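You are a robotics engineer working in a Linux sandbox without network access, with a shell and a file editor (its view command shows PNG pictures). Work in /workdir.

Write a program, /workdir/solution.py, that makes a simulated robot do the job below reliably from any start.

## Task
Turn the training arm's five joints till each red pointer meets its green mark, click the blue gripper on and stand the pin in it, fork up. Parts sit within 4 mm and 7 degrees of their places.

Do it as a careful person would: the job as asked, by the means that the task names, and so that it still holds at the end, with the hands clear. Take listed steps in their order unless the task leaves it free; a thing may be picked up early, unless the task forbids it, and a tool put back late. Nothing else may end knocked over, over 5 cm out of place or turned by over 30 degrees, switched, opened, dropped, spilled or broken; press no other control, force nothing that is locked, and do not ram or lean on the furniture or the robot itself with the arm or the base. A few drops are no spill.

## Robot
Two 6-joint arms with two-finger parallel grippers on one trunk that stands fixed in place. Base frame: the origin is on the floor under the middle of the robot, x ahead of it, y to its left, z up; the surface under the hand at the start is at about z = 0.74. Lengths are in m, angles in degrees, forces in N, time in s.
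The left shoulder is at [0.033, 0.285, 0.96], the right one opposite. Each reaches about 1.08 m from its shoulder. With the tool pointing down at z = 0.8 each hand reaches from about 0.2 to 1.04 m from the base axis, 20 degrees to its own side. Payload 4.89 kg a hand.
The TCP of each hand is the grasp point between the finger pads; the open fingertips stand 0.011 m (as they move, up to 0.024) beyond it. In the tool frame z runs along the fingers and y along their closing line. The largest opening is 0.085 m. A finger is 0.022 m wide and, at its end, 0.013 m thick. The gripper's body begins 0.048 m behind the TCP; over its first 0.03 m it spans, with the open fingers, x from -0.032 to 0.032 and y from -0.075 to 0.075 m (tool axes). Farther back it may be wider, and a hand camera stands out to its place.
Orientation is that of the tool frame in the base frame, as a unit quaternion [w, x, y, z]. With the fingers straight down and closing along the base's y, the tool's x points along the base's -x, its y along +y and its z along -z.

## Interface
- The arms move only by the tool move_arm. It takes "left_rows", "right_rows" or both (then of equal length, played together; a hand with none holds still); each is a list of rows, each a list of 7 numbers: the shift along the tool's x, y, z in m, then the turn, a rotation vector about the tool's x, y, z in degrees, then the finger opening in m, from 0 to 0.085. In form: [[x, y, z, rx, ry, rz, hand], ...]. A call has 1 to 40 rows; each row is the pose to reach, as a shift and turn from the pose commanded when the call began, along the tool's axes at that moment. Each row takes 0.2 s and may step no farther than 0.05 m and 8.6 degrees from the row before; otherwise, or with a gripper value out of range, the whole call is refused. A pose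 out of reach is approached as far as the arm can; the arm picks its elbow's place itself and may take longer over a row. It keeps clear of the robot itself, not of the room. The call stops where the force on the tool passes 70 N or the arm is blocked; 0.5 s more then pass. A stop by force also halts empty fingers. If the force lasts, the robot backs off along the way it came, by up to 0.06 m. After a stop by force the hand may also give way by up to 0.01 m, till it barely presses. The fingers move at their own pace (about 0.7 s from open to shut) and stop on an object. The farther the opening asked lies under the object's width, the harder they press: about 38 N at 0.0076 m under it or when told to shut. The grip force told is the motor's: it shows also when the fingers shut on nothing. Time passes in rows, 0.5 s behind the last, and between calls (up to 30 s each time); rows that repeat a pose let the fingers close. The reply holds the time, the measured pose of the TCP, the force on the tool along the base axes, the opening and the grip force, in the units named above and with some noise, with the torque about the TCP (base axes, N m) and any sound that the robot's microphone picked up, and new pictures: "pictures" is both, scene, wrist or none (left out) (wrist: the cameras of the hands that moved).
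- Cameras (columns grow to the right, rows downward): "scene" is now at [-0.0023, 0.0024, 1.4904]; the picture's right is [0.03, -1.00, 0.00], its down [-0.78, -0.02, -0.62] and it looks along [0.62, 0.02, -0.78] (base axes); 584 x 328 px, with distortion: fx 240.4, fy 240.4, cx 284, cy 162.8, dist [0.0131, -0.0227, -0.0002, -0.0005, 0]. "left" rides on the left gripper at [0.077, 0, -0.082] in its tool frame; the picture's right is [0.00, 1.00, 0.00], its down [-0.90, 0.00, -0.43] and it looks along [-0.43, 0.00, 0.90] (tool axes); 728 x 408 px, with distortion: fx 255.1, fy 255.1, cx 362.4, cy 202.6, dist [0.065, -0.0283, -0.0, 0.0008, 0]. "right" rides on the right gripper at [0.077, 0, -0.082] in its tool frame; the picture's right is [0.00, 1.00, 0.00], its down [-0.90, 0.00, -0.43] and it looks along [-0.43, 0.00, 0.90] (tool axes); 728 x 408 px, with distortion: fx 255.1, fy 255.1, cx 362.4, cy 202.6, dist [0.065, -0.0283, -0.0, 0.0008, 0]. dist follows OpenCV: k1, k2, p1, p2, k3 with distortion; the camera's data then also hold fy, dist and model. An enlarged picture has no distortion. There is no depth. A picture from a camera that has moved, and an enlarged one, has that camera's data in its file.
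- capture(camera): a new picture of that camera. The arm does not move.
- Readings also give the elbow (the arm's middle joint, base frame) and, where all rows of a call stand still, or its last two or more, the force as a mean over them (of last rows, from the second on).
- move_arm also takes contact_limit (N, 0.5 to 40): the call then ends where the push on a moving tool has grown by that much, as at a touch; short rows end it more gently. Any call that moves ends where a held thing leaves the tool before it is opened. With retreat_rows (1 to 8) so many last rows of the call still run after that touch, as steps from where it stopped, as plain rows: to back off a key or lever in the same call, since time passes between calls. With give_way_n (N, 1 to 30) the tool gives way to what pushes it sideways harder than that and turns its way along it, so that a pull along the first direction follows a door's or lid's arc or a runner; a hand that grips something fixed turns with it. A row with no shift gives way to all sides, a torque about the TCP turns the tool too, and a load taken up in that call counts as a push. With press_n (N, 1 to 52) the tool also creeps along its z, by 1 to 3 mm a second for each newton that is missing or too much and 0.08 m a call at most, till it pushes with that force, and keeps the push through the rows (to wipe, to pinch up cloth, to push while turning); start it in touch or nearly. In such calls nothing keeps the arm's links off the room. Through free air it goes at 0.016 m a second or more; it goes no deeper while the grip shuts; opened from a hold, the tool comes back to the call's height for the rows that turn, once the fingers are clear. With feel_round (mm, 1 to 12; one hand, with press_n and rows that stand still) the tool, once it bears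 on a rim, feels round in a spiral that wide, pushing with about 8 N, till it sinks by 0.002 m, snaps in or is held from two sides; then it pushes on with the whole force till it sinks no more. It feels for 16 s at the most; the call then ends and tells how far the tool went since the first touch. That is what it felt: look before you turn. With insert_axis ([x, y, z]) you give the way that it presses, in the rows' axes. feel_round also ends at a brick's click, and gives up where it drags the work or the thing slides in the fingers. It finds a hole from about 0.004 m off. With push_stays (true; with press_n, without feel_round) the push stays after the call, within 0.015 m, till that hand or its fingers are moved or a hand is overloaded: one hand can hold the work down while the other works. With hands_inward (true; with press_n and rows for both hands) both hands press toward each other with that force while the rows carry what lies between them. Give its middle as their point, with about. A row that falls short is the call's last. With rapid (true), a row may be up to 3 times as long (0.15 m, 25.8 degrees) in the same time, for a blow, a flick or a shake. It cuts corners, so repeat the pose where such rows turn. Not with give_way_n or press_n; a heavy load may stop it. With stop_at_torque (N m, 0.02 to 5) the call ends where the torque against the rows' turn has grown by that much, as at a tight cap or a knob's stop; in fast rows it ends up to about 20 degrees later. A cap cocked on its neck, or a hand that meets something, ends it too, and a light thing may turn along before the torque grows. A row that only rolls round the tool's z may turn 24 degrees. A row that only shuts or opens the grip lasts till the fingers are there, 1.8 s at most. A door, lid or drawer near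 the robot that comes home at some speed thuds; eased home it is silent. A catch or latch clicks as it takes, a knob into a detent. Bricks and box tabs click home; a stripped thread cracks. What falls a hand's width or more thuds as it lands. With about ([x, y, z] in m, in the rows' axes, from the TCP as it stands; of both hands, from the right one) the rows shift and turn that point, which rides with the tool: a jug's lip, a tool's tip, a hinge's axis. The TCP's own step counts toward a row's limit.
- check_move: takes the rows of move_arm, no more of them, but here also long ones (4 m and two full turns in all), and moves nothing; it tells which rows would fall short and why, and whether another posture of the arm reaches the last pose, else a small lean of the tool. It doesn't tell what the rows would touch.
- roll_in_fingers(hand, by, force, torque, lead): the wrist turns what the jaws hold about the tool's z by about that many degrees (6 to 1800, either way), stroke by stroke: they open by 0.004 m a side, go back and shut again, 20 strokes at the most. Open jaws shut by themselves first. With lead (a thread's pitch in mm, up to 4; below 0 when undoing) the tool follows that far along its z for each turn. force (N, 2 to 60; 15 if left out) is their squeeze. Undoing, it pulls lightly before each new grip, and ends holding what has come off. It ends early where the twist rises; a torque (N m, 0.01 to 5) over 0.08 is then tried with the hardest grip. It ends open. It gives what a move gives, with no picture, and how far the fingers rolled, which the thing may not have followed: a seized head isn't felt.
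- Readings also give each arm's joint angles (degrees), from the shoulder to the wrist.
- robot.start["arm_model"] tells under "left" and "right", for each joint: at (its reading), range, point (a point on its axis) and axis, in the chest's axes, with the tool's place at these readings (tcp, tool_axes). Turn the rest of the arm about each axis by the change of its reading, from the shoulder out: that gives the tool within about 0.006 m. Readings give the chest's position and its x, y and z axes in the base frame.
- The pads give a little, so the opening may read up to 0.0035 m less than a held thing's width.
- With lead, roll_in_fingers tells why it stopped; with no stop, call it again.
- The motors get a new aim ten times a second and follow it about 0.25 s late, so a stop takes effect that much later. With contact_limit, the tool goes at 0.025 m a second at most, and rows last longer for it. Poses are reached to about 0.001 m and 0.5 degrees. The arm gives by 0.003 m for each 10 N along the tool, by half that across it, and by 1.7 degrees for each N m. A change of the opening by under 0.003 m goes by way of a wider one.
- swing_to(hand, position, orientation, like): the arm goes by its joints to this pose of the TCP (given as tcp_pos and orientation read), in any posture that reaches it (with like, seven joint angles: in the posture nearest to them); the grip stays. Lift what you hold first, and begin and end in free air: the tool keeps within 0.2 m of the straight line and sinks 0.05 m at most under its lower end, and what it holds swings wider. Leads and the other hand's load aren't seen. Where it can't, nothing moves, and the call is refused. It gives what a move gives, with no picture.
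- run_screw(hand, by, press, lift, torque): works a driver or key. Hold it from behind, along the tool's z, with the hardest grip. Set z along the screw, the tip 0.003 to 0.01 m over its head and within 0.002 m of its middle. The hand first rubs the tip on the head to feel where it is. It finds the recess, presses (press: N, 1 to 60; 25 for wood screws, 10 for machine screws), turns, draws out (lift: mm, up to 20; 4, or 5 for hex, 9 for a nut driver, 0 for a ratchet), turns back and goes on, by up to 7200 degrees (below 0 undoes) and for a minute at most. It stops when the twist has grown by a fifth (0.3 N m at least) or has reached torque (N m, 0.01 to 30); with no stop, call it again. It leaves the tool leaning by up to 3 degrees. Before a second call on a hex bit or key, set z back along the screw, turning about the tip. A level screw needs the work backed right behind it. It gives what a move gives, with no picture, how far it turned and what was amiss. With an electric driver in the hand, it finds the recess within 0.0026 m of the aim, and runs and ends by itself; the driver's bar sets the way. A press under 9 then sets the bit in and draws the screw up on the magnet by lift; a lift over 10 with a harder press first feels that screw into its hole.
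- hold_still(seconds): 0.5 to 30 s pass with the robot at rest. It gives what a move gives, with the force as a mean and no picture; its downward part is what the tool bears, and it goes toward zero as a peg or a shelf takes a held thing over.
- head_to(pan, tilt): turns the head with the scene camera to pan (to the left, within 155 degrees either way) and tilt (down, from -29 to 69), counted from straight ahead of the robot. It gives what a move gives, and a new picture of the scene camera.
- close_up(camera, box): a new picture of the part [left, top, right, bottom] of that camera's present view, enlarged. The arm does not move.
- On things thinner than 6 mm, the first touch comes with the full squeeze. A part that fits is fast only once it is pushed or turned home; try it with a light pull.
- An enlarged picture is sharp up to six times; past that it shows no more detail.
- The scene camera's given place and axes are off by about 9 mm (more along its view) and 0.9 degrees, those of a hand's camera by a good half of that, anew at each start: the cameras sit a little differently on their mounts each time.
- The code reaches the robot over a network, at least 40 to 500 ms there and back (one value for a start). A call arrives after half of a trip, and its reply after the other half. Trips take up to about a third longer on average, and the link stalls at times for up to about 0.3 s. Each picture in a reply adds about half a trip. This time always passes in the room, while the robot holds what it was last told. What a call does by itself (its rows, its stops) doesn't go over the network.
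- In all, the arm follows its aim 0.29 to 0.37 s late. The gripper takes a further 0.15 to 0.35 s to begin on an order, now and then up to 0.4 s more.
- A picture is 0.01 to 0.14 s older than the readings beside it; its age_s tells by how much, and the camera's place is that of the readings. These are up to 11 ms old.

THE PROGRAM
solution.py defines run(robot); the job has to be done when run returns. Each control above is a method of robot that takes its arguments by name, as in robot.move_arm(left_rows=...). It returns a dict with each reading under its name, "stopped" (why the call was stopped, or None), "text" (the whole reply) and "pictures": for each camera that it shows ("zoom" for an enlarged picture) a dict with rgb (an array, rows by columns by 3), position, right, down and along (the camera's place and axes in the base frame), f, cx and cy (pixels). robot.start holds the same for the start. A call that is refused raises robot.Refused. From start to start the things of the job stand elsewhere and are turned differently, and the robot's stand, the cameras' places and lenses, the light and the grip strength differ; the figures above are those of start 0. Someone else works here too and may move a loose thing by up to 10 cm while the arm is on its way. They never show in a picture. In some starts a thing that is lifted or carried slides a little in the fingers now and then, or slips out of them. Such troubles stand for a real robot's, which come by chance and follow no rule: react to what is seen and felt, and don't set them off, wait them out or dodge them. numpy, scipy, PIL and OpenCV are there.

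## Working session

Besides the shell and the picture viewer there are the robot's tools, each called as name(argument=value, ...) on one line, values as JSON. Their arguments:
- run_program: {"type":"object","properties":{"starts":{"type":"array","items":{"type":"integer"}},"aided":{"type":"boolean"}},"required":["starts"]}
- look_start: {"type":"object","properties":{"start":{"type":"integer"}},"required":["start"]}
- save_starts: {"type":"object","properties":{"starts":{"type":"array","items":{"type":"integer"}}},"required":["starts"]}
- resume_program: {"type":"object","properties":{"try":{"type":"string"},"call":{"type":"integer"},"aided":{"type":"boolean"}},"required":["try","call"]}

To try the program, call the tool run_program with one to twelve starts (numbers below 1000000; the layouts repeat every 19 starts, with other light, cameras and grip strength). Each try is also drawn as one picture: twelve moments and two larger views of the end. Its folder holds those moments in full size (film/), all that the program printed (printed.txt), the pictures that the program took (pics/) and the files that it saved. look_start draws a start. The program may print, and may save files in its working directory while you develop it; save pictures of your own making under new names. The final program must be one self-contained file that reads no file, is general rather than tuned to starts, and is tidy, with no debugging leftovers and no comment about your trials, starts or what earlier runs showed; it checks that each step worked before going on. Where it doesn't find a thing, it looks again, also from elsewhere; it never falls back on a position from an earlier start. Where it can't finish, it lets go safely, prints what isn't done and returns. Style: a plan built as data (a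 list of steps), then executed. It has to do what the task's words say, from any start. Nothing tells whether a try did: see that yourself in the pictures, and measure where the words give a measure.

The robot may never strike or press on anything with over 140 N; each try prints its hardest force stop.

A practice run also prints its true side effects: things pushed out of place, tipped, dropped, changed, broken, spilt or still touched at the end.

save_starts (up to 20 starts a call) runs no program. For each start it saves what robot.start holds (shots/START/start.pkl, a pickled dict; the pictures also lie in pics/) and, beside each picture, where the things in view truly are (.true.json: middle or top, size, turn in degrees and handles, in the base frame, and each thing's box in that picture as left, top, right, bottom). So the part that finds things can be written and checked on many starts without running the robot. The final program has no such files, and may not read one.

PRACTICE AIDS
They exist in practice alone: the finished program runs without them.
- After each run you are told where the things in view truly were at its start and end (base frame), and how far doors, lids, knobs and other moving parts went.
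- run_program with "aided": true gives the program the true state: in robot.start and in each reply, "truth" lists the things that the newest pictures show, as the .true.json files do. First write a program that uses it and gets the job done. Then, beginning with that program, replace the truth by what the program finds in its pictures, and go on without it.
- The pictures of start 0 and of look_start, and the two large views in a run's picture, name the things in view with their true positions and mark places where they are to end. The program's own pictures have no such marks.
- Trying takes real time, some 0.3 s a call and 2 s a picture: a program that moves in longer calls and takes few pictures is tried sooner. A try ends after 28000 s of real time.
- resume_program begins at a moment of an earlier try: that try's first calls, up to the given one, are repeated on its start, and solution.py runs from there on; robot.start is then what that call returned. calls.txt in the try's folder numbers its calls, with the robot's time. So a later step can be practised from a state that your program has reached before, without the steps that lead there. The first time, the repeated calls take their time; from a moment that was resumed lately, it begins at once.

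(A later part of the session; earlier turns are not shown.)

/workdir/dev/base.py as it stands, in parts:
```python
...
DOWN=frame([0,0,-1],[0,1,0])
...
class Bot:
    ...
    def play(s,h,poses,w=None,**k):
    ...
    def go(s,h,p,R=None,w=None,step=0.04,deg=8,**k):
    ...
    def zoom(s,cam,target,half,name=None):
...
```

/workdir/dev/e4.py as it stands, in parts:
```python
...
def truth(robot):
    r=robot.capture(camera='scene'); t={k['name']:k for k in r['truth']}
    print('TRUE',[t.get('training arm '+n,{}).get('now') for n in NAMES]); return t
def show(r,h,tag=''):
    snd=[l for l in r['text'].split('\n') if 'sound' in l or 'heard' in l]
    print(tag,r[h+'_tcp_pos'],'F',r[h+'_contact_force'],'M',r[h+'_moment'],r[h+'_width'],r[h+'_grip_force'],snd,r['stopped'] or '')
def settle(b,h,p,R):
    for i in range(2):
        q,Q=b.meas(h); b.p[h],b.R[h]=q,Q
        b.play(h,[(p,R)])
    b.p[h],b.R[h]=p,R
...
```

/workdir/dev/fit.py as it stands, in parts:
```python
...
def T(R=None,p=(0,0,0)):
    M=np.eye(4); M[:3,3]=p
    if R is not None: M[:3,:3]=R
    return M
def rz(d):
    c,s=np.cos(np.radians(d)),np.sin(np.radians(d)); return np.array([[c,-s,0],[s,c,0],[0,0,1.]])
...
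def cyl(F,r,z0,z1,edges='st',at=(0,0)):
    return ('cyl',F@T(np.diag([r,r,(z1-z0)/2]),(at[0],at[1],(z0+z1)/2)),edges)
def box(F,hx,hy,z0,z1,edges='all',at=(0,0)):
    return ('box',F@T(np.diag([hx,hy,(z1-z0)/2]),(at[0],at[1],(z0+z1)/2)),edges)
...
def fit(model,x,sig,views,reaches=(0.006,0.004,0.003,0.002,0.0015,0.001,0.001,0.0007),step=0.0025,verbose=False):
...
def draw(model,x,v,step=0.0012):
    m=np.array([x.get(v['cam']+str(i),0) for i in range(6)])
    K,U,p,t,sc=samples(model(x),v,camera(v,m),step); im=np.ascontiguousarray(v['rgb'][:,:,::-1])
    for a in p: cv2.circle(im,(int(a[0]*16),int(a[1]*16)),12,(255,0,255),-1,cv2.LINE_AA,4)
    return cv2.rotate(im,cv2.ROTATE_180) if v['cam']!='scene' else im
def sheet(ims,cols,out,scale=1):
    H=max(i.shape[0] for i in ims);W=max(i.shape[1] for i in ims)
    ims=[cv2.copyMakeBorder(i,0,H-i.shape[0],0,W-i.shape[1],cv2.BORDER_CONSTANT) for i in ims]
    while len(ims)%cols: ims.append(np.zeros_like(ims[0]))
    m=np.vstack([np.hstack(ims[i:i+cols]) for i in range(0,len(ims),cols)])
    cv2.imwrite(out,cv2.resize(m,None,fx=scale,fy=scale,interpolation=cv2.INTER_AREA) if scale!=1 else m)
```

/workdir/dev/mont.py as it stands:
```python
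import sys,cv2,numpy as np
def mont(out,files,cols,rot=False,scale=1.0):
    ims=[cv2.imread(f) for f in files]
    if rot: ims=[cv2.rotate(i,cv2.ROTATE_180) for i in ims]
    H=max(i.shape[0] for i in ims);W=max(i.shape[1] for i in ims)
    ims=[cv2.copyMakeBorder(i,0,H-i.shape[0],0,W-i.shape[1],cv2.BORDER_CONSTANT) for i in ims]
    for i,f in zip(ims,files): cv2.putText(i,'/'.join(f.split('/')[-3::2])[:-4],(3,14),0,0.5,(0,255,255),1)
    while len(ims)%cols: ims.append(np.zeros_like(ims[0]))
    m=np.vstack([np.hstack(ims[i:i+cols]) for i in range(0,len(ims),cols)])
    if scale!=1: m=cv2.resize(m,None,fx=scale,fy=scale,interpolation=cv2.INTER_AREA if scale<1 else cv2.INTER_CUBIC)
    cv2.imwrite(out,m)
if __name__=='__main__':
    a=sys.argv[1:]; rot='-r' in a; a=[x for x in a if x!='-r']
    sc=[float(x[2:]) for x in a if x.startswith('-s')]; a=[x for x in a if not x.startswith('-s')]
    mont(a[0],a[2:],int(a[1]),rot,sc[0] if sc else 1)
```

View /workdir/runs/007_start0/film.png

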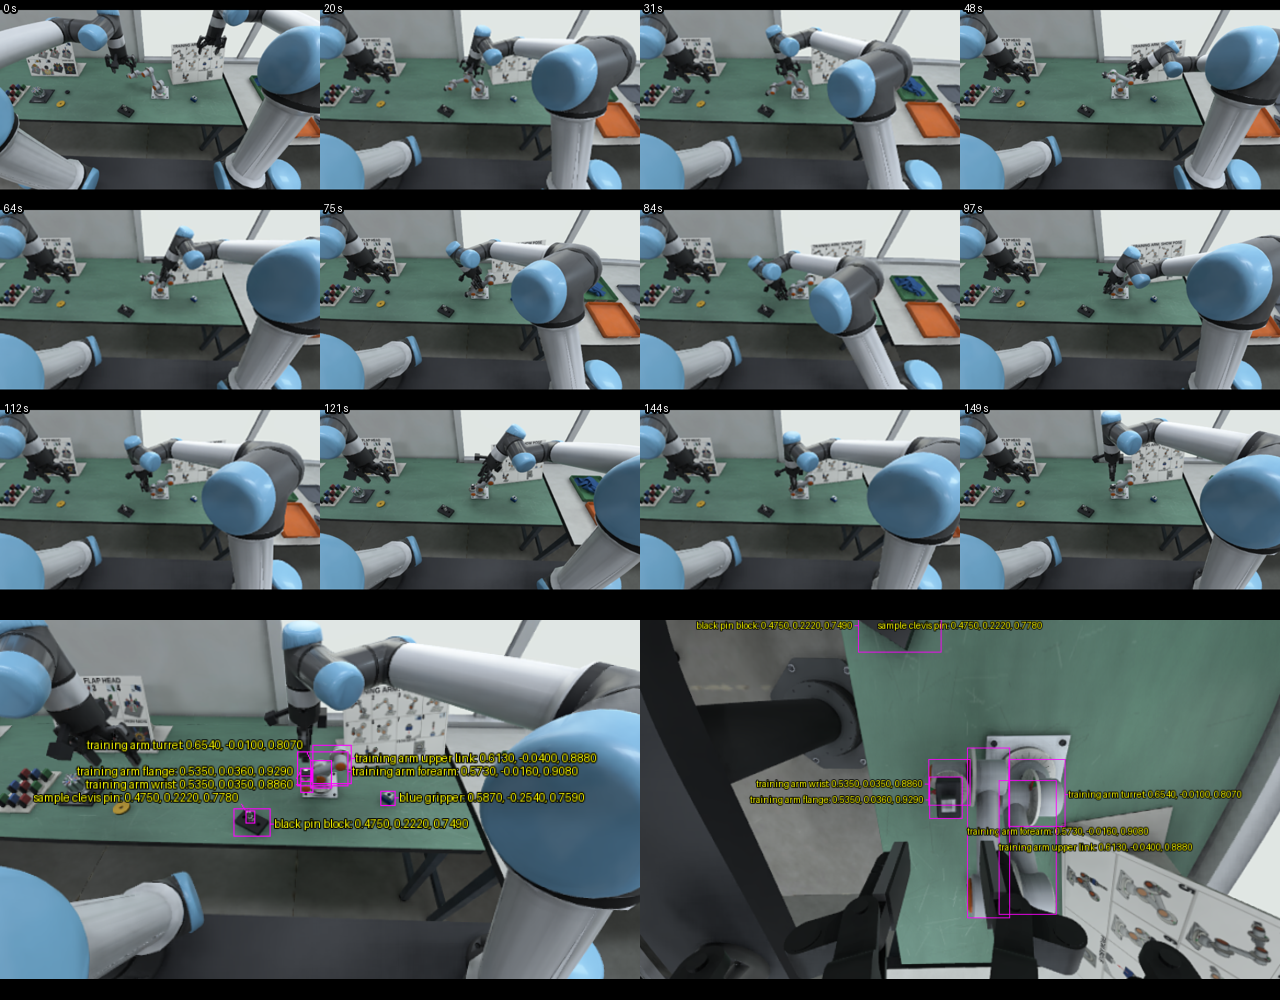

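```bash
cd /workdir; grep -E "F \[|TRUE|stopped" runs/007_start0/printed.txt | sed -n '9,70p' | cut -c1-150
```

```text
-15 [0.638, 0.0587, 0.9459] F [11.2, -44.6, 30.1] M [-1.79, 0.34, -0.19] 0.0527 37.7 [] 
-10 [0.6313, 0.057, 0.9457] F [17.7, -45.0, 34.0] M [-1.83, -0.01, -0.05] 0.0527 37.7 ['heard: click'] 
-5 [0.6262, 0.0549, 0.9458] F [23.0, -49.2, 38.9] M [-1.94, -0.13, -0.12] 0.0527 37.5 [] 
stopped stopped in row 2 (right hand): the force on the tool passed its limit at 73 N (the readings are from after the stop); the commanded pose is no
0 [0.621, 0.0531, 0.9476] F [-4.9, -2.6, 6.0] M [-1.15, -0.1, -0.19] 0.0503 37.8 [] stopped in row 2 (right hand): the force on the tool passed its li
TRUE [-6.5, 61.9, -59.9, 120.1, 90.0]
open [0.6214, 0.053, 0.9476] F [0.5, 0.6, 0.1] M [0.02, 0.01, -0.04] 0.0653 0.0 [] 
TRUE [-5.9, 61.3, -59.9, 120.1, 90.0]
stopped stopped in row 2 (right hand): the force on the tool changed by as much as was asked; the commanded pose now lies on the row's line, as far al
in [0.6189, 0.0602, 0.9739] F [-0.6, 0.9, 1.2] M [0.09, 0.0, -0.01] 0.0658 0.2 [] stopped in row 2 (right hand): the force on the tool changed by as m
settled [0.6182, 0.0517, 0.9436] F [3.1, -1.4, 0.3] M [0.0, -0.02, -0.06] 0.0653 0.1 [] 
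grip [0.6157, 0.0547, 0.9446] F [-2.2, 6.0, 1.6] M [0.02, -0.01, -0.03] 0.0446 37.5 [] 
55 [0.6152, 0.0461, 0.9491] F [-4.5, 4.9, 0.0] M [-0.24, -0.09, 0.07] 0.0446 37.6 [] 
50 [0.6146, 0.0342, 0.9537] F [-11.2, 8.2, 4.4] M [0.02, 0.02, -0.07] 0.0446 37.1 [] 
45 [0.6145, 0.0239, 0.9572] F [-20.2, 7.5, 9.7] M [-0.11, 0.04, -0.22] 0.0441 37.6 ['heard: click'] 
40 [0.6145, 0.013, 0.9595] F [-33.6, 8.8, 11.1] M [-0.05, 0.22, -0.47] 0.0441 36.9 [] 
35 [0.6181, -0.0003, 0.9593] F [-32.5, 5.2, 13.1] M [-0.01, 0.3, -0.07] 0.0434 35.0 ['heard: click'] 
30 [0.6186, -0.0114, 0.9594] F [-31.0, 5.9, 12.3] M [0.03, 0.01, 0.02] 0.0434 35.0 ['heard: click'] 
25 [0.619, -0.0233, 0.9588] F [-30.8, 4.4, 11.4] M [0.06, 0.07, 0.32] 0.0431 34.5 [] 
20 [0.62, -0.0348, 0.9571] F [-30.1, 0.2, 11.6] M [-0.1, 0.05, 0.59] 0.0441 35.0 [] 
15 [0.6202, -0.0441, 0.9548] F [-20.9, -0.3, 8.7] M [-0.21, -0.48, 0.73] 0.0441 36.0 ['heard: click'] 
10 [0.6197, -0.0529, 0.9517] F [-15.1, -3.4, 5.6] M [-0.18, -0.55, 0.72] 0.0441 35.7 [] 
5 [0.6201, -0.0624, 0.9477] F [-15.4, -3.5, 6.6] M [-0.58, -0.38, 0.79] 0.0441 35.2 [] 
0 [0.6203, -0.0731, 0.9422] F [-13.2, -2.3, 5.4] M [-0.04, -0.42, 0.49] 0.0441 35.3 ['heard: click'] 
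TRUE [0.9, 0.1, -59.2, 120.1, 90.0]
open [0.6204, -0.0733, 0.9422] F [0.6, 0.6, -0.4] M [0.02, 0.02, 0.02] 0.0647 0.0 [] 
TRUE [0.9, 0.0, -59.2, 120.1, 90.0]
in [0.5766, -0.021, 0.9727] F [0.8, -0.8, 0.3] M [0.01, 0.01, -0.01] 0.0401 0.0 [] 
settled [0.5754, -0.0188, 0.9741] F [0.3, -0.8, 0.1] M [0.01, -0.01, 0.02] 0.0401 0.0 [] 
grip [0.5751, -0.0185, 0.9742] F [0.4, 0.8, 0.3] M [0.09, 0.16, 0.16] 0.023 33.6 [] 
-55 [0.575, -0.0152, 0.9712] F [0.8, 2.6, 4.3] M [0.34, 0.09, -0.06] 0.023 32.8 [] 
-50 [0.5749, -0.0125, 0.9665] F [2.6, 0.9, 4.4] M [0.23, 0.24, 0.17] 0.023 33.9 [] 
-45 [0.5752, -0.0102, 0.9615] F [2.7, 0.6, 5.1] M [0.03, 0.25, 0.09] 0.023 33.3 [] 
-40 [0.5751, -0.0087, 0.9564] F [2.7, -0.7, 3.7] M [0.26, 0.08, 0.06] 0.023 32.7 ['heard: click'] 
-35 [0.5749, -0.0073, 0.951] F [0.1, -0.2, 4.9] M [0.02, 0.33, 0.08] 0.023 33.2 [] 
-30 [0.575, -0.0063, 0.9458] F [2.7, -1.5, 2.0] M [0.09, 0.11, 0.0] 0.023 32.9 [] 
-25 [0.5751, -0.0064, 0.9407] F [2.7, 1.4, 3.9] M [0.09, 0.05, 0.02] 0.023 32.9 ['heard: click'] 
-20 [0.575, -0.0065, 0.9353] F [3.0, 3.2, 6.7] M [-0.04, 0.37, 0.09] 0.023 33.4 [] 
-15 [0.5749, -0.007, 0.93] F [-0.7, 2.5, 5.1] M [0.02, 0.38, 0.06] 0.023 33.1 [] 
-10 [0.5752, -0.0086, 0.9234] F [0.0, 2.7, 9.0] M [-0.08, -0.17, 0.28] 0.023 33.2 ['heard: click'] 
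-5 [0.5751, -0.0103, 0.9184] F [-0.7, 1.5, 7.0] M [-0.06, -0.09, 0.1] 0.023 33.1 [] 
0 [0.5751, -0.0123, 0.913] F [-0.3, 4.2, 4.9] M [-0.1, 0.18, 0.18] 0.023 32.8 [] 
TRUE [0.5, 0.1, -1.2, 120.2, 90.0]
open [0.5751, -0.0124, 0.9129] F [-0.7, -0.7, 0.3] M [0.0, -0.03, 0.03] 0.0407 0.0 [] 
TRUE [0.5, 0.0, -1.1, 120.2, 90.0]
in [0.5353, 0.0827, 0.8556] F [-0.9, -0.3, 0.0] M [-0.02, 0.0, 0.01] 0.0504 0.1 [] 
settled [0.5352, 0.0839, 0.8598] F [0.4, 0.3, -0.1] M [0.02, -0.02, 0.0] 0.0504 0.0 [] 
grip [0.5348, 0.0846, 0.8595] F [-2.6, 1.8, 0.4] M [0.01, 0.07, 0.02] 0.034 37.1 [] 
110 [0.5348, 0.0874, 0.8679] F [-5.6, 0.2, -2.2] M [-0.09, -0.05, -0.11] 0.034 37.4 [] 
100 [0.5349, 0.0884, 0.877] F [-4.3, 3.9, 1.0] M [-0.21, -0.01, -0.05] 0.034 37.3 ['heard: click, click'] 
90 [0.5352, 0.0883, 0.8864] F [-2.0, 4.3, -0.6] M [-0.11, 0.01, 0.15] 0.034 37.6 ['heard: click'] 
80 [0.5352, 0.0864, 0.8953] F [-2.8, 3.1, -0.5] M [-0.07, 0.0, -0.01] 0.034 37.0 [] 
70 [0.5354, 0.0835, 0.9039] F [-4.5, 3.8, -3.0] M [0.03, 0.0, 0.15] 0.034 37.2 ['heard: click'] 
60 [0.5349, 0.0775, 0.9123] F [-3.0, 3.5, -1.9] M [0.07, -0.04, 0.21] 0.034 37.0 ['heard: click'] 
TRUE [0.0, -0.1, -0.5, 60.3, 89.8]
open [0.536, 0.0766, 0.9131] F [-0.4, 0.7, 0.6] M [-0.01, -0.04, 0.02] 0.0497 0.0 [] 
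TRUE [0.0, -0.1, -0.5, 60.2, 89.7]
in [0.5373, 0.0855, 0.9144] F [0.1, 0.3, -0.4] M [0.0, 0.0, 0.03] 0.0497 0.1 [] 
settled [0.5351, 0.0859, 0.9133] F [0.5, -0.3, -0.5] M [-0.03, -0.03, -0.01] 0.0497 0.2 [] 
grip [0.535, 0.0859, 0.9133] F [0.5, -0.3, 0.4] M [0.07, -0.1, 0.04] 0.0339 32.0 [] 
50 [0.5352, 0.0802, 0.9205] F [-0.3, -0.7, -1.4] M [-0.07, -0.14, -0.02] 0.0339 32.3 [] 
40 [0.5352, 0.0724, 0.9278] F [-0.7, 1.7, -1.6] M [0.15, -0.15, 0.32] 0.0339 32.5 ['heard: click'] 
```

```bash
cd /workdir; cat >> dev/fit.py <<'E'
import json
def load(path,cam):
    v={k:(np.array(a) if isinstance(a,list) else a) for k,a in json.load(open(path+'.json')).items()}
    v['rgb']=cv2.imread(path+'.png')[:,:,::-1].copy(); v['cam']=cam; return v
E
cat > dev/g3.py <<'E'
import sys; sys.path.insert(0,'dev')
from fit import *
mm=1e-3
X=pickle.load(open('dev/x.pkl','rb'))
M={'right0': 0.0072, 'right1': -0.0061, 'right2': -0.0019, 'right3': 0.0044, 'right4': 0.0081, 'right5': 0.0085,'left0': 0.0039, 'left1': 0.0014, 'left2': 0.0046, 'left3': -0.0016, 'left4': 0.0044, 'left5': -0.0055}
GD=dict(bx=20.7,by=12.2,bz=22,jx=12,jg=1,jy=10.5,jz=37.5,tx=19,ty=6,tz=28,hr=6.3,hz=36,cr=8)
def grip(x):
    g=lambda k:x[k]*mm
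    B=T(rz(x['yaw']),(x['x'],x['y'],x['z']))
    S=[box(B,g('bx'),g('by'),0,g('bz'),'sil')]
    for s in(-1,1):
        S+=[box(B,(g('jx')-g('jg'))/2,g('jy'),g('bz'),g('jz'),'all',(s*(g('jx')+g('jg'))/2,0)),box(B,(g('tx')-g('jx'))/2,g('ty'),g('bz'),g('tz'),'all',(s*(g('tx')+g('jx'))/2,0))]
    S+=[cyl(B,g('cr'),g('jz'),g('jz')+1e-5,'t')]
    return S
PD=dict(kx=50,ky=30,kz=18,hr=6.2,hx=30,r1=9,a1=20,b1=24,r2=9,a2=33,b2=41,r3=9,a3=51,b3=55,n1=6.5,n2=6,fi=4,fo=8,fw=6,fz=72)
def pin(x):
    g=lambda k:x[k]*mm
    B=T(rz(x['yaw']),(x['x'],x['y'],x['z'])); P=T(rz(x['pyaw']),(x['px'],x['py'],x['z']))
    S=[box(B,g('kx'),g('ky'),0,g('kz'),'up')]+[cyl(B,g('hr'),g('kz'),g('kz')+1e-5,'t',(s*g('hx'),0)) for s in(-1,1)]
    S+=[cyl(P,g('r'+i),g('a'+i),g('b'+i),'stb') for i in '123']+[cyl(P,g('n1'),g('b1'),g('a2'),'s'),cyl(P,g('n2'),g('b2'),g('a3'),'s')]
    S+=[box(P,(g('fo')-g('fi'))/2,g('fw'),g('b3'),g('fz'),'sil',(s*(g('fo')+g('fi'))/2,0)) for s in(-1,1)]
    return S
if __name__=='__main__':
    V=[load(f'runs/004_start0/pics/{i:03d}_zoom','right') for i in(3,6,10,13)]
    x=dict(GD,**M,x=0.5877,y=-0.254,z=0.7393,yaw=-133)
    sig=dict(x=0.003,y=0.003,z=0.001,yaw=2)
    x=fit(grip,x,sig,V,reaches=(0.003,0.002),step=0.001)
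    sig.update({k:1.5 for k in GD}); x=fit(grip,x,sig,V,reaches=(0.002,0.0015,0.001,0.001,0.0007),step=0.001)
    print({k:round(float(x[k]),4 if abs(x[k])<1 else 2) for k in sig},x['_per'])
    ims=[draw(grip,x,v,0.0007) for v in V]
    V=[load(f'runs/004_start0/pics/{i:03d}_zoom','left') for i in(18,21,25)]
    x=dict(PD,**M,x=0.475,y=0.222,z=0.7403,yaw=-118,pyaw=-94,px=0.475,py=0.222)
    sig=dict(x=0.003,y=0.003,z=0.001,yaw=2,px=0.002,py=0.002,pyaw=3)
    x=fit(pin,x,sig,V,reaches=(0.003,0.002),step=0.001)
    sig.update({k:1.5 for k in PD}); x=fit(pin,x,sig,V,reaches=(0.002,0.0015,0.001,0.001,0.0007),step=0.001)
    print({k:round(float(x[k]),4 if abs(x[k])<1 else 2) for k in sig},x['_per'])
    ims+=[draw(pin,x,v,0.0007) for v in V]
    sheet(ims,2,'pics/a.png')
E
python3 dev/g3.py
```

```text
{'x': 0.5868, 'y': -0.2538, 'z': 0.7405, 'yaw': -132.82, 'bx': 20.63, 'by': 12.13, 'bz': 21.64, 'jx': 12.25, 'jg': 1.2, 'jy': 10.28, 'jz': 37.16, 'tx': 18.8, 'ty': 5.77, 'tz': 27.51, 'hr': 6.3, 'hz': 36.0, 'cr': 7.67} [0.11, 0.2, 0.1, 0.12]
{'x': 0.4757, 'y': 0.2218, 'z': 0.7413, 'yaw': -118.59, 'px': 0.4757, 'py': 0.2218, 'pyaw': -94.39, 'kx': 49.87, 'ky': 29.97, 'kz': 17.33, 'hr': 6.56, 'hx': 29.95, 'r1': 8.99, 'a1': 20.42, 'b1': 24.24, 'r2': 8.69, 'a2': 33.77, 'b2': 41.19, 'r3': 8.54, 'a3': 52.37, 'b3': 54.89, 'n1': 6.65, 'n2': 5.51, 'fi': 3.51, 'fo': 7.43, 'fw': 5.55, 'fz': 71.27} [0.09, 0.05, 0.03]
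```

View /workdir/pics/a.png

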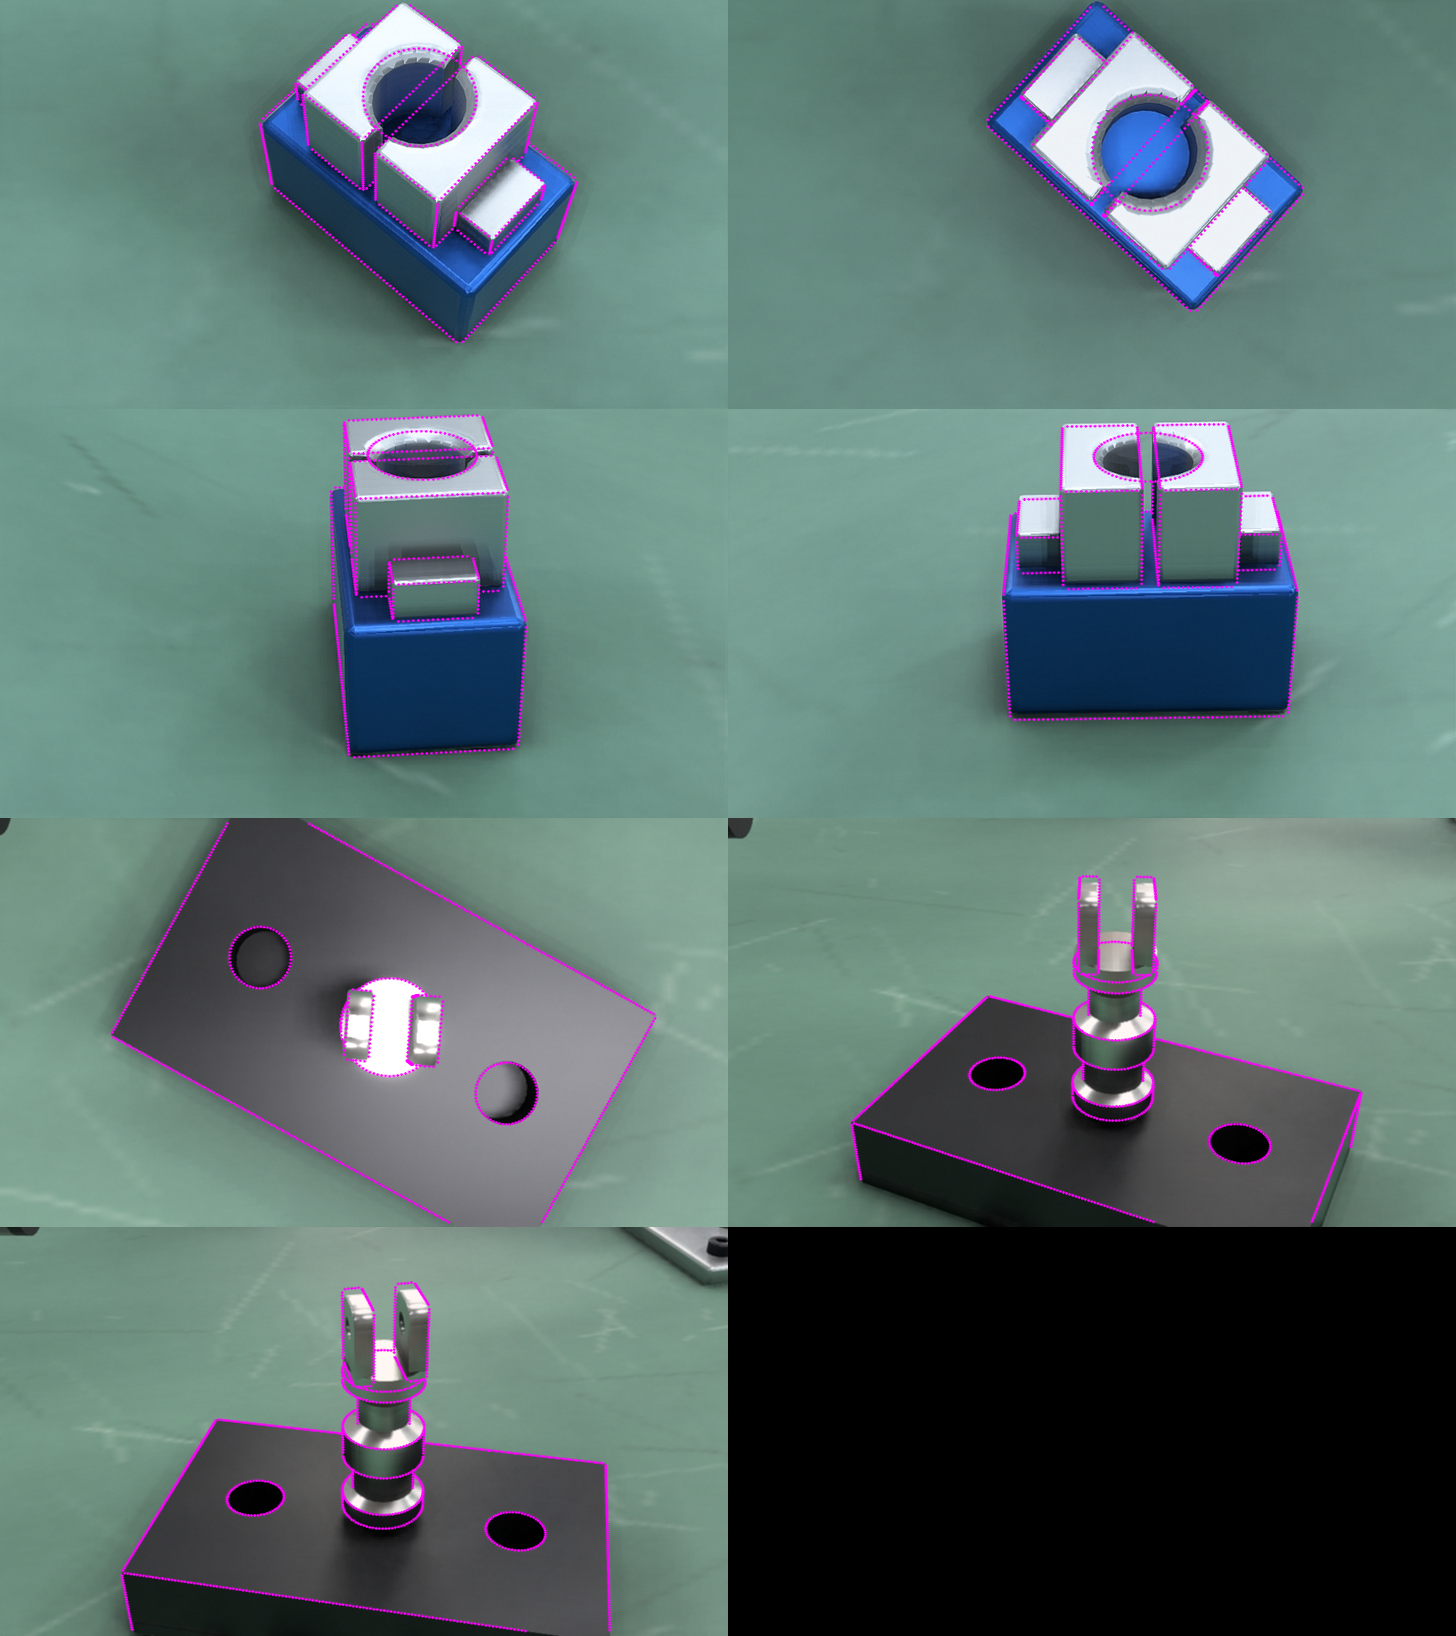

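```bash
cd /workdir; python3 - <<'E'
s=open('dev/e4.py').read().split('def stroke')[0]
s+='''
def run(robot):
    b=Bot(robot); h='right'; b.w[h]=0.04
    G=np.array([0.5868,-0.2538,0.74]); R=rz(-133+180)@DOWN
    b.go(h,[0.55,-0.2,1.03],R)
    b.go(h,G+[0,0,0.1],R,0.05); b.go(h,G+[0,0,0.029],R,contact_limit=10); settle(b,h,G+[0,0,0.029],R); show(b.last,h,'at')
    b.play(h,[(b.p[h],b.R[h])],0.015); show(b.last,h,'grip')
    b.go(h,G+[0,0,0.3]); show(b.last,h,'up')
    b.zoom(h,b.p[h]+[0,0,-0.012],0.03)
    F=np.array([0.5355,0.0344,0.879+0.058]); R=rz(90)@DOWN
    b.go(h,F+[0,0,0.029+0.06],R); b.zoom(h,b.p[h]+[0,0,-0.04],0.05)
    b.go(h,F+[0,0,0.029+0.014],R); settle(b,h,b.p[h],R); show(b.last,h,'over')
    b.zoom(h,b.p[h]+[0,0,-0.03],0.04)
    for k in range(13,-8,-1):
        b.play(h,[(F+[0,0,0.029+k*0.001],R)]*3); show(b.last,h,k)
        if b.last[h+'_contact_force'][2]>22 or 'click' in b.last['text']: break
    t=truth(robot); print(t['blue gripper'])
    b.play(h,[(b.p[h],b.R[h])],0.045); show(b.last,h,'open')
    b.go(h,b.p[h]+[0,0,0.07]); b.zoom(h,F,0.05)
    t=truth(robot); print(t['blue gripper'])
'''
open('dev/e5.py','w').write(s)
E
cat dev/base.py dev/e5.py > solution.py; tail -3 runs/007_start0/calls.txt
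```

```text
107 147.8 s move_arm
108 149.1 s move_arm
109 149.2 s capture
```

resume_program(try="007_start0", call=109, aided=true)

```text
start 0: the program ran to its end; ended at 185 s after 32 calls; force stops 1, the hardest at 73 N; side effects: none; picture: runs/008_start0/film.png
truly, at the start (base frame, m): sample clevis pin middle [0.475, 0.222, 0.778], turned -94.0 degrees; blue gripper middle [0.587, -0.254, 0.759], turned -133.0 degrees; training arm forearm middle [0.677, 0.128, 0.908], turned to -60.0 degrees (shut -60.0, open 0.0); training arm wrist middle [0.69, 0.196, 0.875], turned to 120.0 degrees (shut 120.0, open 0.0); training arm upper link middle [0.647, 0.041, 0.888], turned to 60.0 degrees (shut 60.0, open 0.0); training arm flange middle [0.717, 0.222, 0.854], turned to 90.0 degrees (shut 90.0, open 0.0); black pin block middle [0.475, 0.222, 0.749], turned -118.0 degrees; leaflet middle [0.872, -0.298, 0.873], turned -79.0 degrees; training arm turret middle [0.654, -0.009, 0.807], turned to -45.0 degrees (shut -45.0, open 0.0)
truly, at the end (base frame, m): sample clevis pin middle [0.475, 0.222, 0.778], turned -94.0 degrees; blue gripper middle [0.535, 0.035, 0.957], turned -90.0 degrees; training arm flange middle [0.535, 0.035, 0.929], turned to 0.4 degrees (shut 90.0, open 0.0); training arm forearm middle [0.573, -0.016, 0.908], turned to 0.0 degrees (shut -60.0, open 0.0); training arm wrist middle [0.535, 0.035, 0.887], turned to 0.7 degrees (shut 120.0, open 0.0); training arm upper link middle [0.613, -0.04, 0.888], turned to -0.2 degrees (shut 60.0, open 0.0); training arm turret middle [0.654, -0.01, 0.807], turned to -0.4 degrees (shut -45.0, open 0.0); black pin block middle [0.475, 0.222, 0.749], turned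 -118.0 degrees
truly, parts that move: training arm forearm turns from -60 (shut) to 0 (open) degrees: -60 at the start, -60 to -0 on the way, 0 at the end; training arm wrist turns from 120 (shut) to 0 (open) degrees: 120 at the start, 0.7 to 120.2 on the way, 0.7 at the end; training arm upper link turns from 60 (shut) to 0 (open) degrees: 60 at the start, -0.3 to 62 on the way, -0.2 at the end; training arm flange turns from 90 (shut) to 0 (open) degrees: 90 at the start, 0.4 to 90.2 on the way, 0.4 at the end; training arm turret turns from -45 (shut) to 0 (open) degrees: -45 at the start, -49.7 to 2.7 on the way, -0.4 at the end
off by right 0.0042 t: 154.4
left_tcp_pos: [0.3993, 0.4474, 1.1]
left_orientation: [0.0, 0.0, 1.0, 0.0]
left_contact_force: [0.3, 0.1, -0.6]
left_moment: [-0.02, -0.02, 0.02]
left_width: 0.0851
left_grip_force: 0.1
left_
at [0.5871, -0.2533, 0.7687] F [0.2, -0.4, -0.1] M [0.01, 0.02, 0.01] 0.0504 0.2 [] 
grip [0.586, -0.2535, 0.769] F [-0.6, 0.2, -0.1] M [-0.01, 0.01, 0.02] 0.0249 35.2 [] 
off by right 0.0033 t: 163.6
left_tcp_pos: [0.3996, 0.4472, 1.1]
left_orientation: [0.0, 0.0, 1.0, 0.0]
left_contact_force: [-0.6, 0.2, -0.2]
left_moment: [0.05, 0.01, -0.06]
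left_width: 0.0851
left_grip_force: 0.0
left_
up [0.5878, -0.2558, 1.0424] F [-0.1, 0.1, -0.9] M [-0.02, -0.01, 0.01] 0.0249 34.9 [] 
zoom right [245, 200, 478, 330] (409, 728, 3) 806.5
off by right 0.0036 t: 166.3
left_tcp_pos: [0.3994, 0.4473, 1.1001]
left_orientation: [0.0, -0.001, 1.0, 0.0]
left_contact_force: [-0.7, -0.5, 0.4]
left_moment: [0.01, 0.0, 0.01]
left_width: 0.0851
left_grip_force: 0.1
l
zoom right [203, 143, 522, 321] (409, 728, 3) 591.1
over [0.5356, 0.0347, 0.9795] F [0.3, 0.9, -0.5] M [-0.03, 0.01, 0.01] 0.0249 35.4 [] 
zoom right [226, 166, 499, 319] (409, 728, 3) 687.5
13 [0.5355, 0.0348, 0.9786] F [0.6, -0.3, -0.3] M [-0.02, 0.01, -0.01] 0.0249 35.1 [] 
12 [0.5354, 0.0348, 0.9773] F [0.2, -0.7, -1.1] M [0.01, 0.03, 0.01] 0.0249 35.3 [] 
11 [0.5355, 0.0347, 0.9761] F [-0.9, 0.1, 0.2] M [0.0, -0.02, -0.02] 0.0249 35.0 [] 
10 [0.5357, 0.0347, 0.9751] F [0.3, 0.5, -0.6] M [0.05, 0.0, 0.0] 0.0249 35.4 [] 
9 [0.5356, 0.0347, 0.974] F [-0.3, -0.7, -0.4] M [0.01, -0.01, 0.0] 0.0249 34.8 [] 
8 [0.5356, 0.0348, 0.9732] F [-0.1, -0.4, 0.0] M [0.01, 0.0, -0.02] 0.0249 35.5 [] 
7 [0.5356, 0.0348, 0.9731] F [-0.7, 0.5, 0.8] M [0.02, 0.02, -0.01] 0.0249 35.2 [] 
6 [0.5356, 0.035, 0.9708] F [-0.4, 0.7, -0.4] M [-0.01, 0.01, 0.01] 0.0249 35.1 [] 
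5 [0.5357, 0.0348, 0.9697] F [0.4, 0.3, -0.1] M [-0.03, -0.02, -0.03] 0.0249 35.2 ['heard: click'] 
TRUE [-0.4, -0.2, -0.0, 0.7, 0.4]
{'name': 'blue gripper', 'centre': [0.536, 0.035, 0.959], 'size': [0.042, 0.025, 0.038], 'yaw': -90.0, 'tilt': 0, 'foot_top_z': [0.941, 0.978]}
open [0.5362, 0.0351, 0.9697] F [0.8, -0.1, -0.6] M [-0.03, 0.01, -0.01] 0.0456 0.0 [] 
zoom right [249, 124, 477, 253] (409, 728, 3) 812.1
TRUE [-0.4, -0.2, 0.0, 0.7, 0.4]
{'name': 'blue gripper', 'centre': [0.535, 0.035, 0.957], 'size': [0.042, 0.025, 0.038], 'yaw': -90.0, 'tilt': 0, 'foot_top_z': [0.938, 0.976]}
```

```bash
cd /workdir; P=runs/008_start0/pics; ls $P; python3 dev/mont.py pics/a.png 2 -r $(ls $P/*zoom.png) $(ls $P/*right.png | tail -2); tail -14 runs/008_start0/calls.txt
```

```text
133_scene.json
133_scene.png
142_right.json
142_right.png
143_zoom.json
143_zoom.png
145_right.json
145_right.png
146_zoom.json
146_zoom.png
151_right.json
151_right.png
152_zoom.json
152_zoom.png
163_scene.json
163_scene.png
166_right.json
166_right.png
167_zoom.json
167_zoom.png
168_scene.json
168_scene.png
128 172.7 s move_arm
129 174.0 s move_arm
130 175.3 s move_arm
131 176.6 s move_arm
132 177.9 s move_arm
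133 179.2 s move_arm
134 180.5 s move_arm
135 181.8 s move_arm
136 182.0 s capture
137 183.3 s move_arm
138 184.5 s move_arm
139 184.6 s capture
140 184.8 s close_up
141 185.0 s capture
```

View /workdir/pics/a.png

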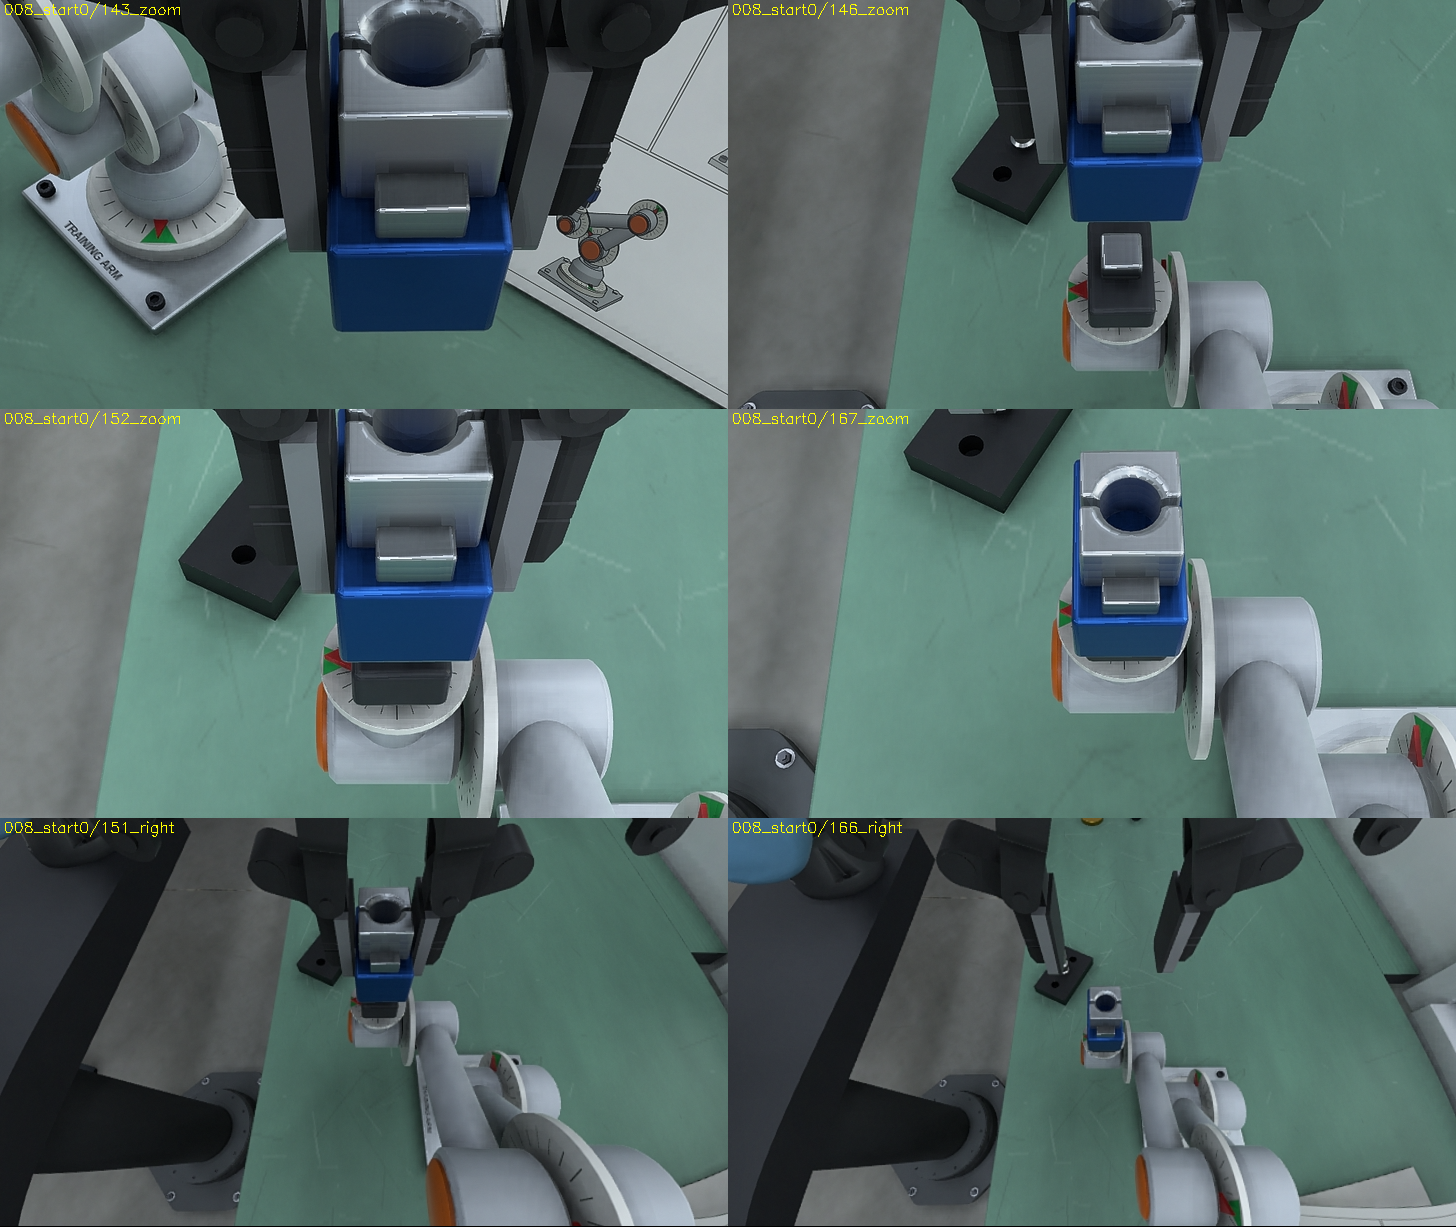

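```bash
cd /workdir; python3 - <<'E'
s=open('dev/e4.py').read().split('def stroke')[0]
s+='''
def run(robot):
    b=Bot(robot); h='right'; b.w[h]=0.015
    p=b.p[h].copy(); R=b.R[h]
    for k in list(np.arange(0.5,7.1,0.5))+list(np.arange(6,-4,-1)):
        b.play(h,[(p-[0,0,k*0.001],R)]*5); show(b.last,h,k)
        if k==int(k): t=truth(robot); print(t['blue gripper']['foot_top_z'])
'''
open('dev/e5.py','w').write(s)
E
cat dev/base.py dev/e5.py > solution.py
```

```text
(no output)
```

resume_program(try="008_start0", call=135, aided=true)

```text
start 0: the program ran to its end; ended at 226 s after 41 calls; force stops 0; side effects: arm gripper is still touched; picture: runs/009_start0/film.png
truly, at the start (base frame, m): sample clevis pin middle [0.475, 0.222, 0.778], turned -94.0 degrees; blue gripper middle [0.587, -0.254, 0.759], turned -133.0 degrees; training arm forearm middle [0.677, 0.128, 0.908], turned to -60.0 degrees (shut -60.0, open 0.0); training arm wrist middle [0.69, 0.196, 0.875], turned to 120.0 degrees (shut 120.0, open 0.0); training arm upper link middle [0.647, 0.041, 0.888], turned to 60.0 degrees (shut 60.0, open 0.0); training arm flange middle [0.717, 0.222, 0.854], turned to 90.0 degrees (shut 90.0, open 0.0); black pin block middle [0.475, 0.222, 0.749], turned -118.0 degrees; leaflet middle [0.872, -0.298, 0.873], turned -79.0 degrees; training arm turret middle [0.654, -0.009, 0.807], turned to -45.0 degrees (shut -45.0, open 0.0)
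truly, at the end (base frame, m): sample clevis pin middle [0.475, 0.222, 0.778], turned -94.0 degrees; blue gripper middle [0.536, 0.034, 0.963], turned -90.0 degrees; training arm flange middle [0.535, 0.035, 0.928], turned to 0.0 degrees (shut 90.0, open 0.0); training arm wrist middle [0.535, 0.035, 0.886], turned to -0.3 degrees (shut 120.0, open 0.0); training arm forearm middle [0.573, -0.016, 0.908], turned to 0.5 degrees (shut -60.0, open 0.0); training arm upper link middle [0.613, -0.04, 0.888], turned to -0.1 degrees (shut 60.0, open 0.0); training arm turret middle [0.654, -0.01, 0.807], turned to -0.5 degrees (shut -45.0, open 0.0); black pin block middle [0.475, 0.222, 0.749], turned -118.0 degrees
truly, parts that move: training arm forearm turns from -60 (shut) to 0 (open) degrees: -60 at the start, -60 to 0.6 on the way, 0.5 at the end; training arm wrist turns from 120 (shut) to 0 (open) degrees: 120 at the start, -0.5 to 120 on the way, -0.3 at the end; training arm upper link turns from 60 (shut) to 0 (open) degrees: 60 at the start, -0.2 to 60 on the way, -0.1 at the end; training arm flange turns from 90 (shut) to 0 (open) degrees: 90 at the start, -0.1 to 90 on the way, 0 at the end; training arm turret turns from -45 (shut) to 0 (open) degrees: -45 at the start, -45 to -0.3 on the way, -0.5 at the end
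2, 0.1, 0.5, 0.2]
[0.939, 0.977]
2.5 [0.5357, 0.0345, 0.9681] F [-3.1, 0.2, -0.1] M [0.02, 0.08, -0.02] 0.0247 35.3 [] 
3.0 [0.5356, 0.0348, 0.9672] F [-2.2, -0.1, -0.8] M [0.03, 0.08, 0.01] 0.0247 35.0 [] 
TRUE [-0.4, -0.2, 0.1, 0.3, 0.2]
[0.938, 0.976]
3.5 [0.5355, 0.0348, 0.9672] F [-1.1, -0.5, 0.4] M [0.02, 0.0, -0.01] 0.0247 35.2 [] 
4.0 [0.5354, 0.0347, 0.9667] F [-0.4, 0.1, 1.8] M [-0.06, 0.11, 0.01] 0.0247 35.2 ['heard: snap'] 
TRUE [-0.4, -0.2, 0.2, 0.1, 0.1]
[0.937, 0.975]
4.5 [0.5354, 0.0346, 0.966] F [-1.6, 0.5, 0.1] M [-0.01, 0.12, 0.0] 0.0247 35.1 [] 
5.0 [0.5354, 0.0346, 0.966] F [-2.4, -0.3, 0.1] M [-0.04, 0.14, -0.01] 0.0247 35.1 [] 
TRUE [-0.4, -0.2, 0.2, -0.1, 0.2]
[0.937, 0.975]
5.5 [0.5355, 0.0347, 0.9659] F [-2.7, -0.7, 2.2] M [-0.05, 0.19, 0.01] 0.0247 35.2 [] 
6.0 [0.5355, 0.0347, 0.9658] F [-3.6, 0.1, 2.4] M [-0.06, 0.19, 0.0] 0.0247 35.0 [] 
TRUE [-0.5, -0.2, 0.3, -0.1, 0.2]
[0.937, 0.974]
6.5 [0.5355, 0.0349, 0.9656] F [-4.4, -0.1, 4.0] M [-0.06, 0.13, 0.01] 0.0247 35.5 [] 
7.0 [0.5356, 0.0352, 0.9653] F [-3.8, -1.0, 6.0] M [-0.13, 0.21, 0.03] 0.0251 35.2 [] 
TRUE [-0.6, -0.1, 0.6, -0.3, 0.1]
[0.936, 0.974]
6 [0.5356, 0.0353, 0.9652] F [-3.8, 0.3, 2.0] M [-0.09, 0.12, -0.01] 0.0251 34.7 [] 
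TRUE [-0.7, -0.1, 0.6, -0.3, 0.1]
[0.936, 0.974]
5 [0.5355, 0.0344, 0.9653] F [-0.7, 0.5, 0.2] M [0.05, 0.15, 0.03] 0.0251 35.3 [] 
TRUE [-0.5, -0.1, 0.6, -0.5, -0.0]
[0.936, 0.974]
4 [0.5355, 0.0344, 0.9654] F [-3.2, 0.5, -2.2] M [0.05, 0.05, 0.0] 0.0251 35.2 [] 
TRUE [-0.5, -0.1, 0.6, -0.5, -0.1]
[0.936, 0.974]
3 [0.5355, 0.0343, 0.9655] F [-2.4, 0.2, -3.0] M [0.04, 0.08, -0.01] 0.0251 35.0 [] 
TRUE [-0.5, -0.1, 0.6, -0.5, -0.1]
[0.936, 0.974]
2 [0.5356, 0.0342, 0.9687] F [-0.8, 0.6, -0.6] M [0.01, 0.01, 0.02] 0.0251 35.2 ['heard: pop'] 
TRUE [-0.5, -0.1, 0.5, -0.5, -0.0]
[0.94, 0.977]
1 [0.5358, 0.0342, 0.9696] F [-0.4, 0.5, -0.3] M [0.02, 0.02, 0.01] 0.0251 35.4 [] 
TRUE [-0.5, -0.1, 0.5, -0.4, -0.0]
[0.941, 0.978]
0 [0.5347, 0.034, 0.9704] F [0.4, -0.3, -0.6] M [0.02, 0.01, -0.01] 0.0251 34.8 [] 
TRUE [-0.5, -0.1, 0.5, -0.4, 0.0]
[0.941, 0.979]
-1 [0.5348, 0.0343, 0.9712] F [-0.5, -0.5, -0.3] M [0.01, -0.01, -0.02] 0.0251 35.1 [] 
TRUE [-0.5, -0.1, 0.5, -0.4, 0.0]
[0.942, 0.98]
-2 [0.536, 0.034, 0.9722] F [-0.7, -0.5, 0.0] M [0.01, 0.0, 0.01] 0.0251 35.0 [] 
TRUE [-0.5, -0.1, 0.5, -0.3, 0.0]
[0.943, 0.981]
-3 [0.5357, 0.0342, 0.9728] F [0.6, -0.2, 0.3] M [-0.01, 0.01, 0.02] 0.0251 35.3 [] 
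TRUE [-0.5, -0.1, 0.5, -0.3, 0.0]
[0.944, 0.982]
```

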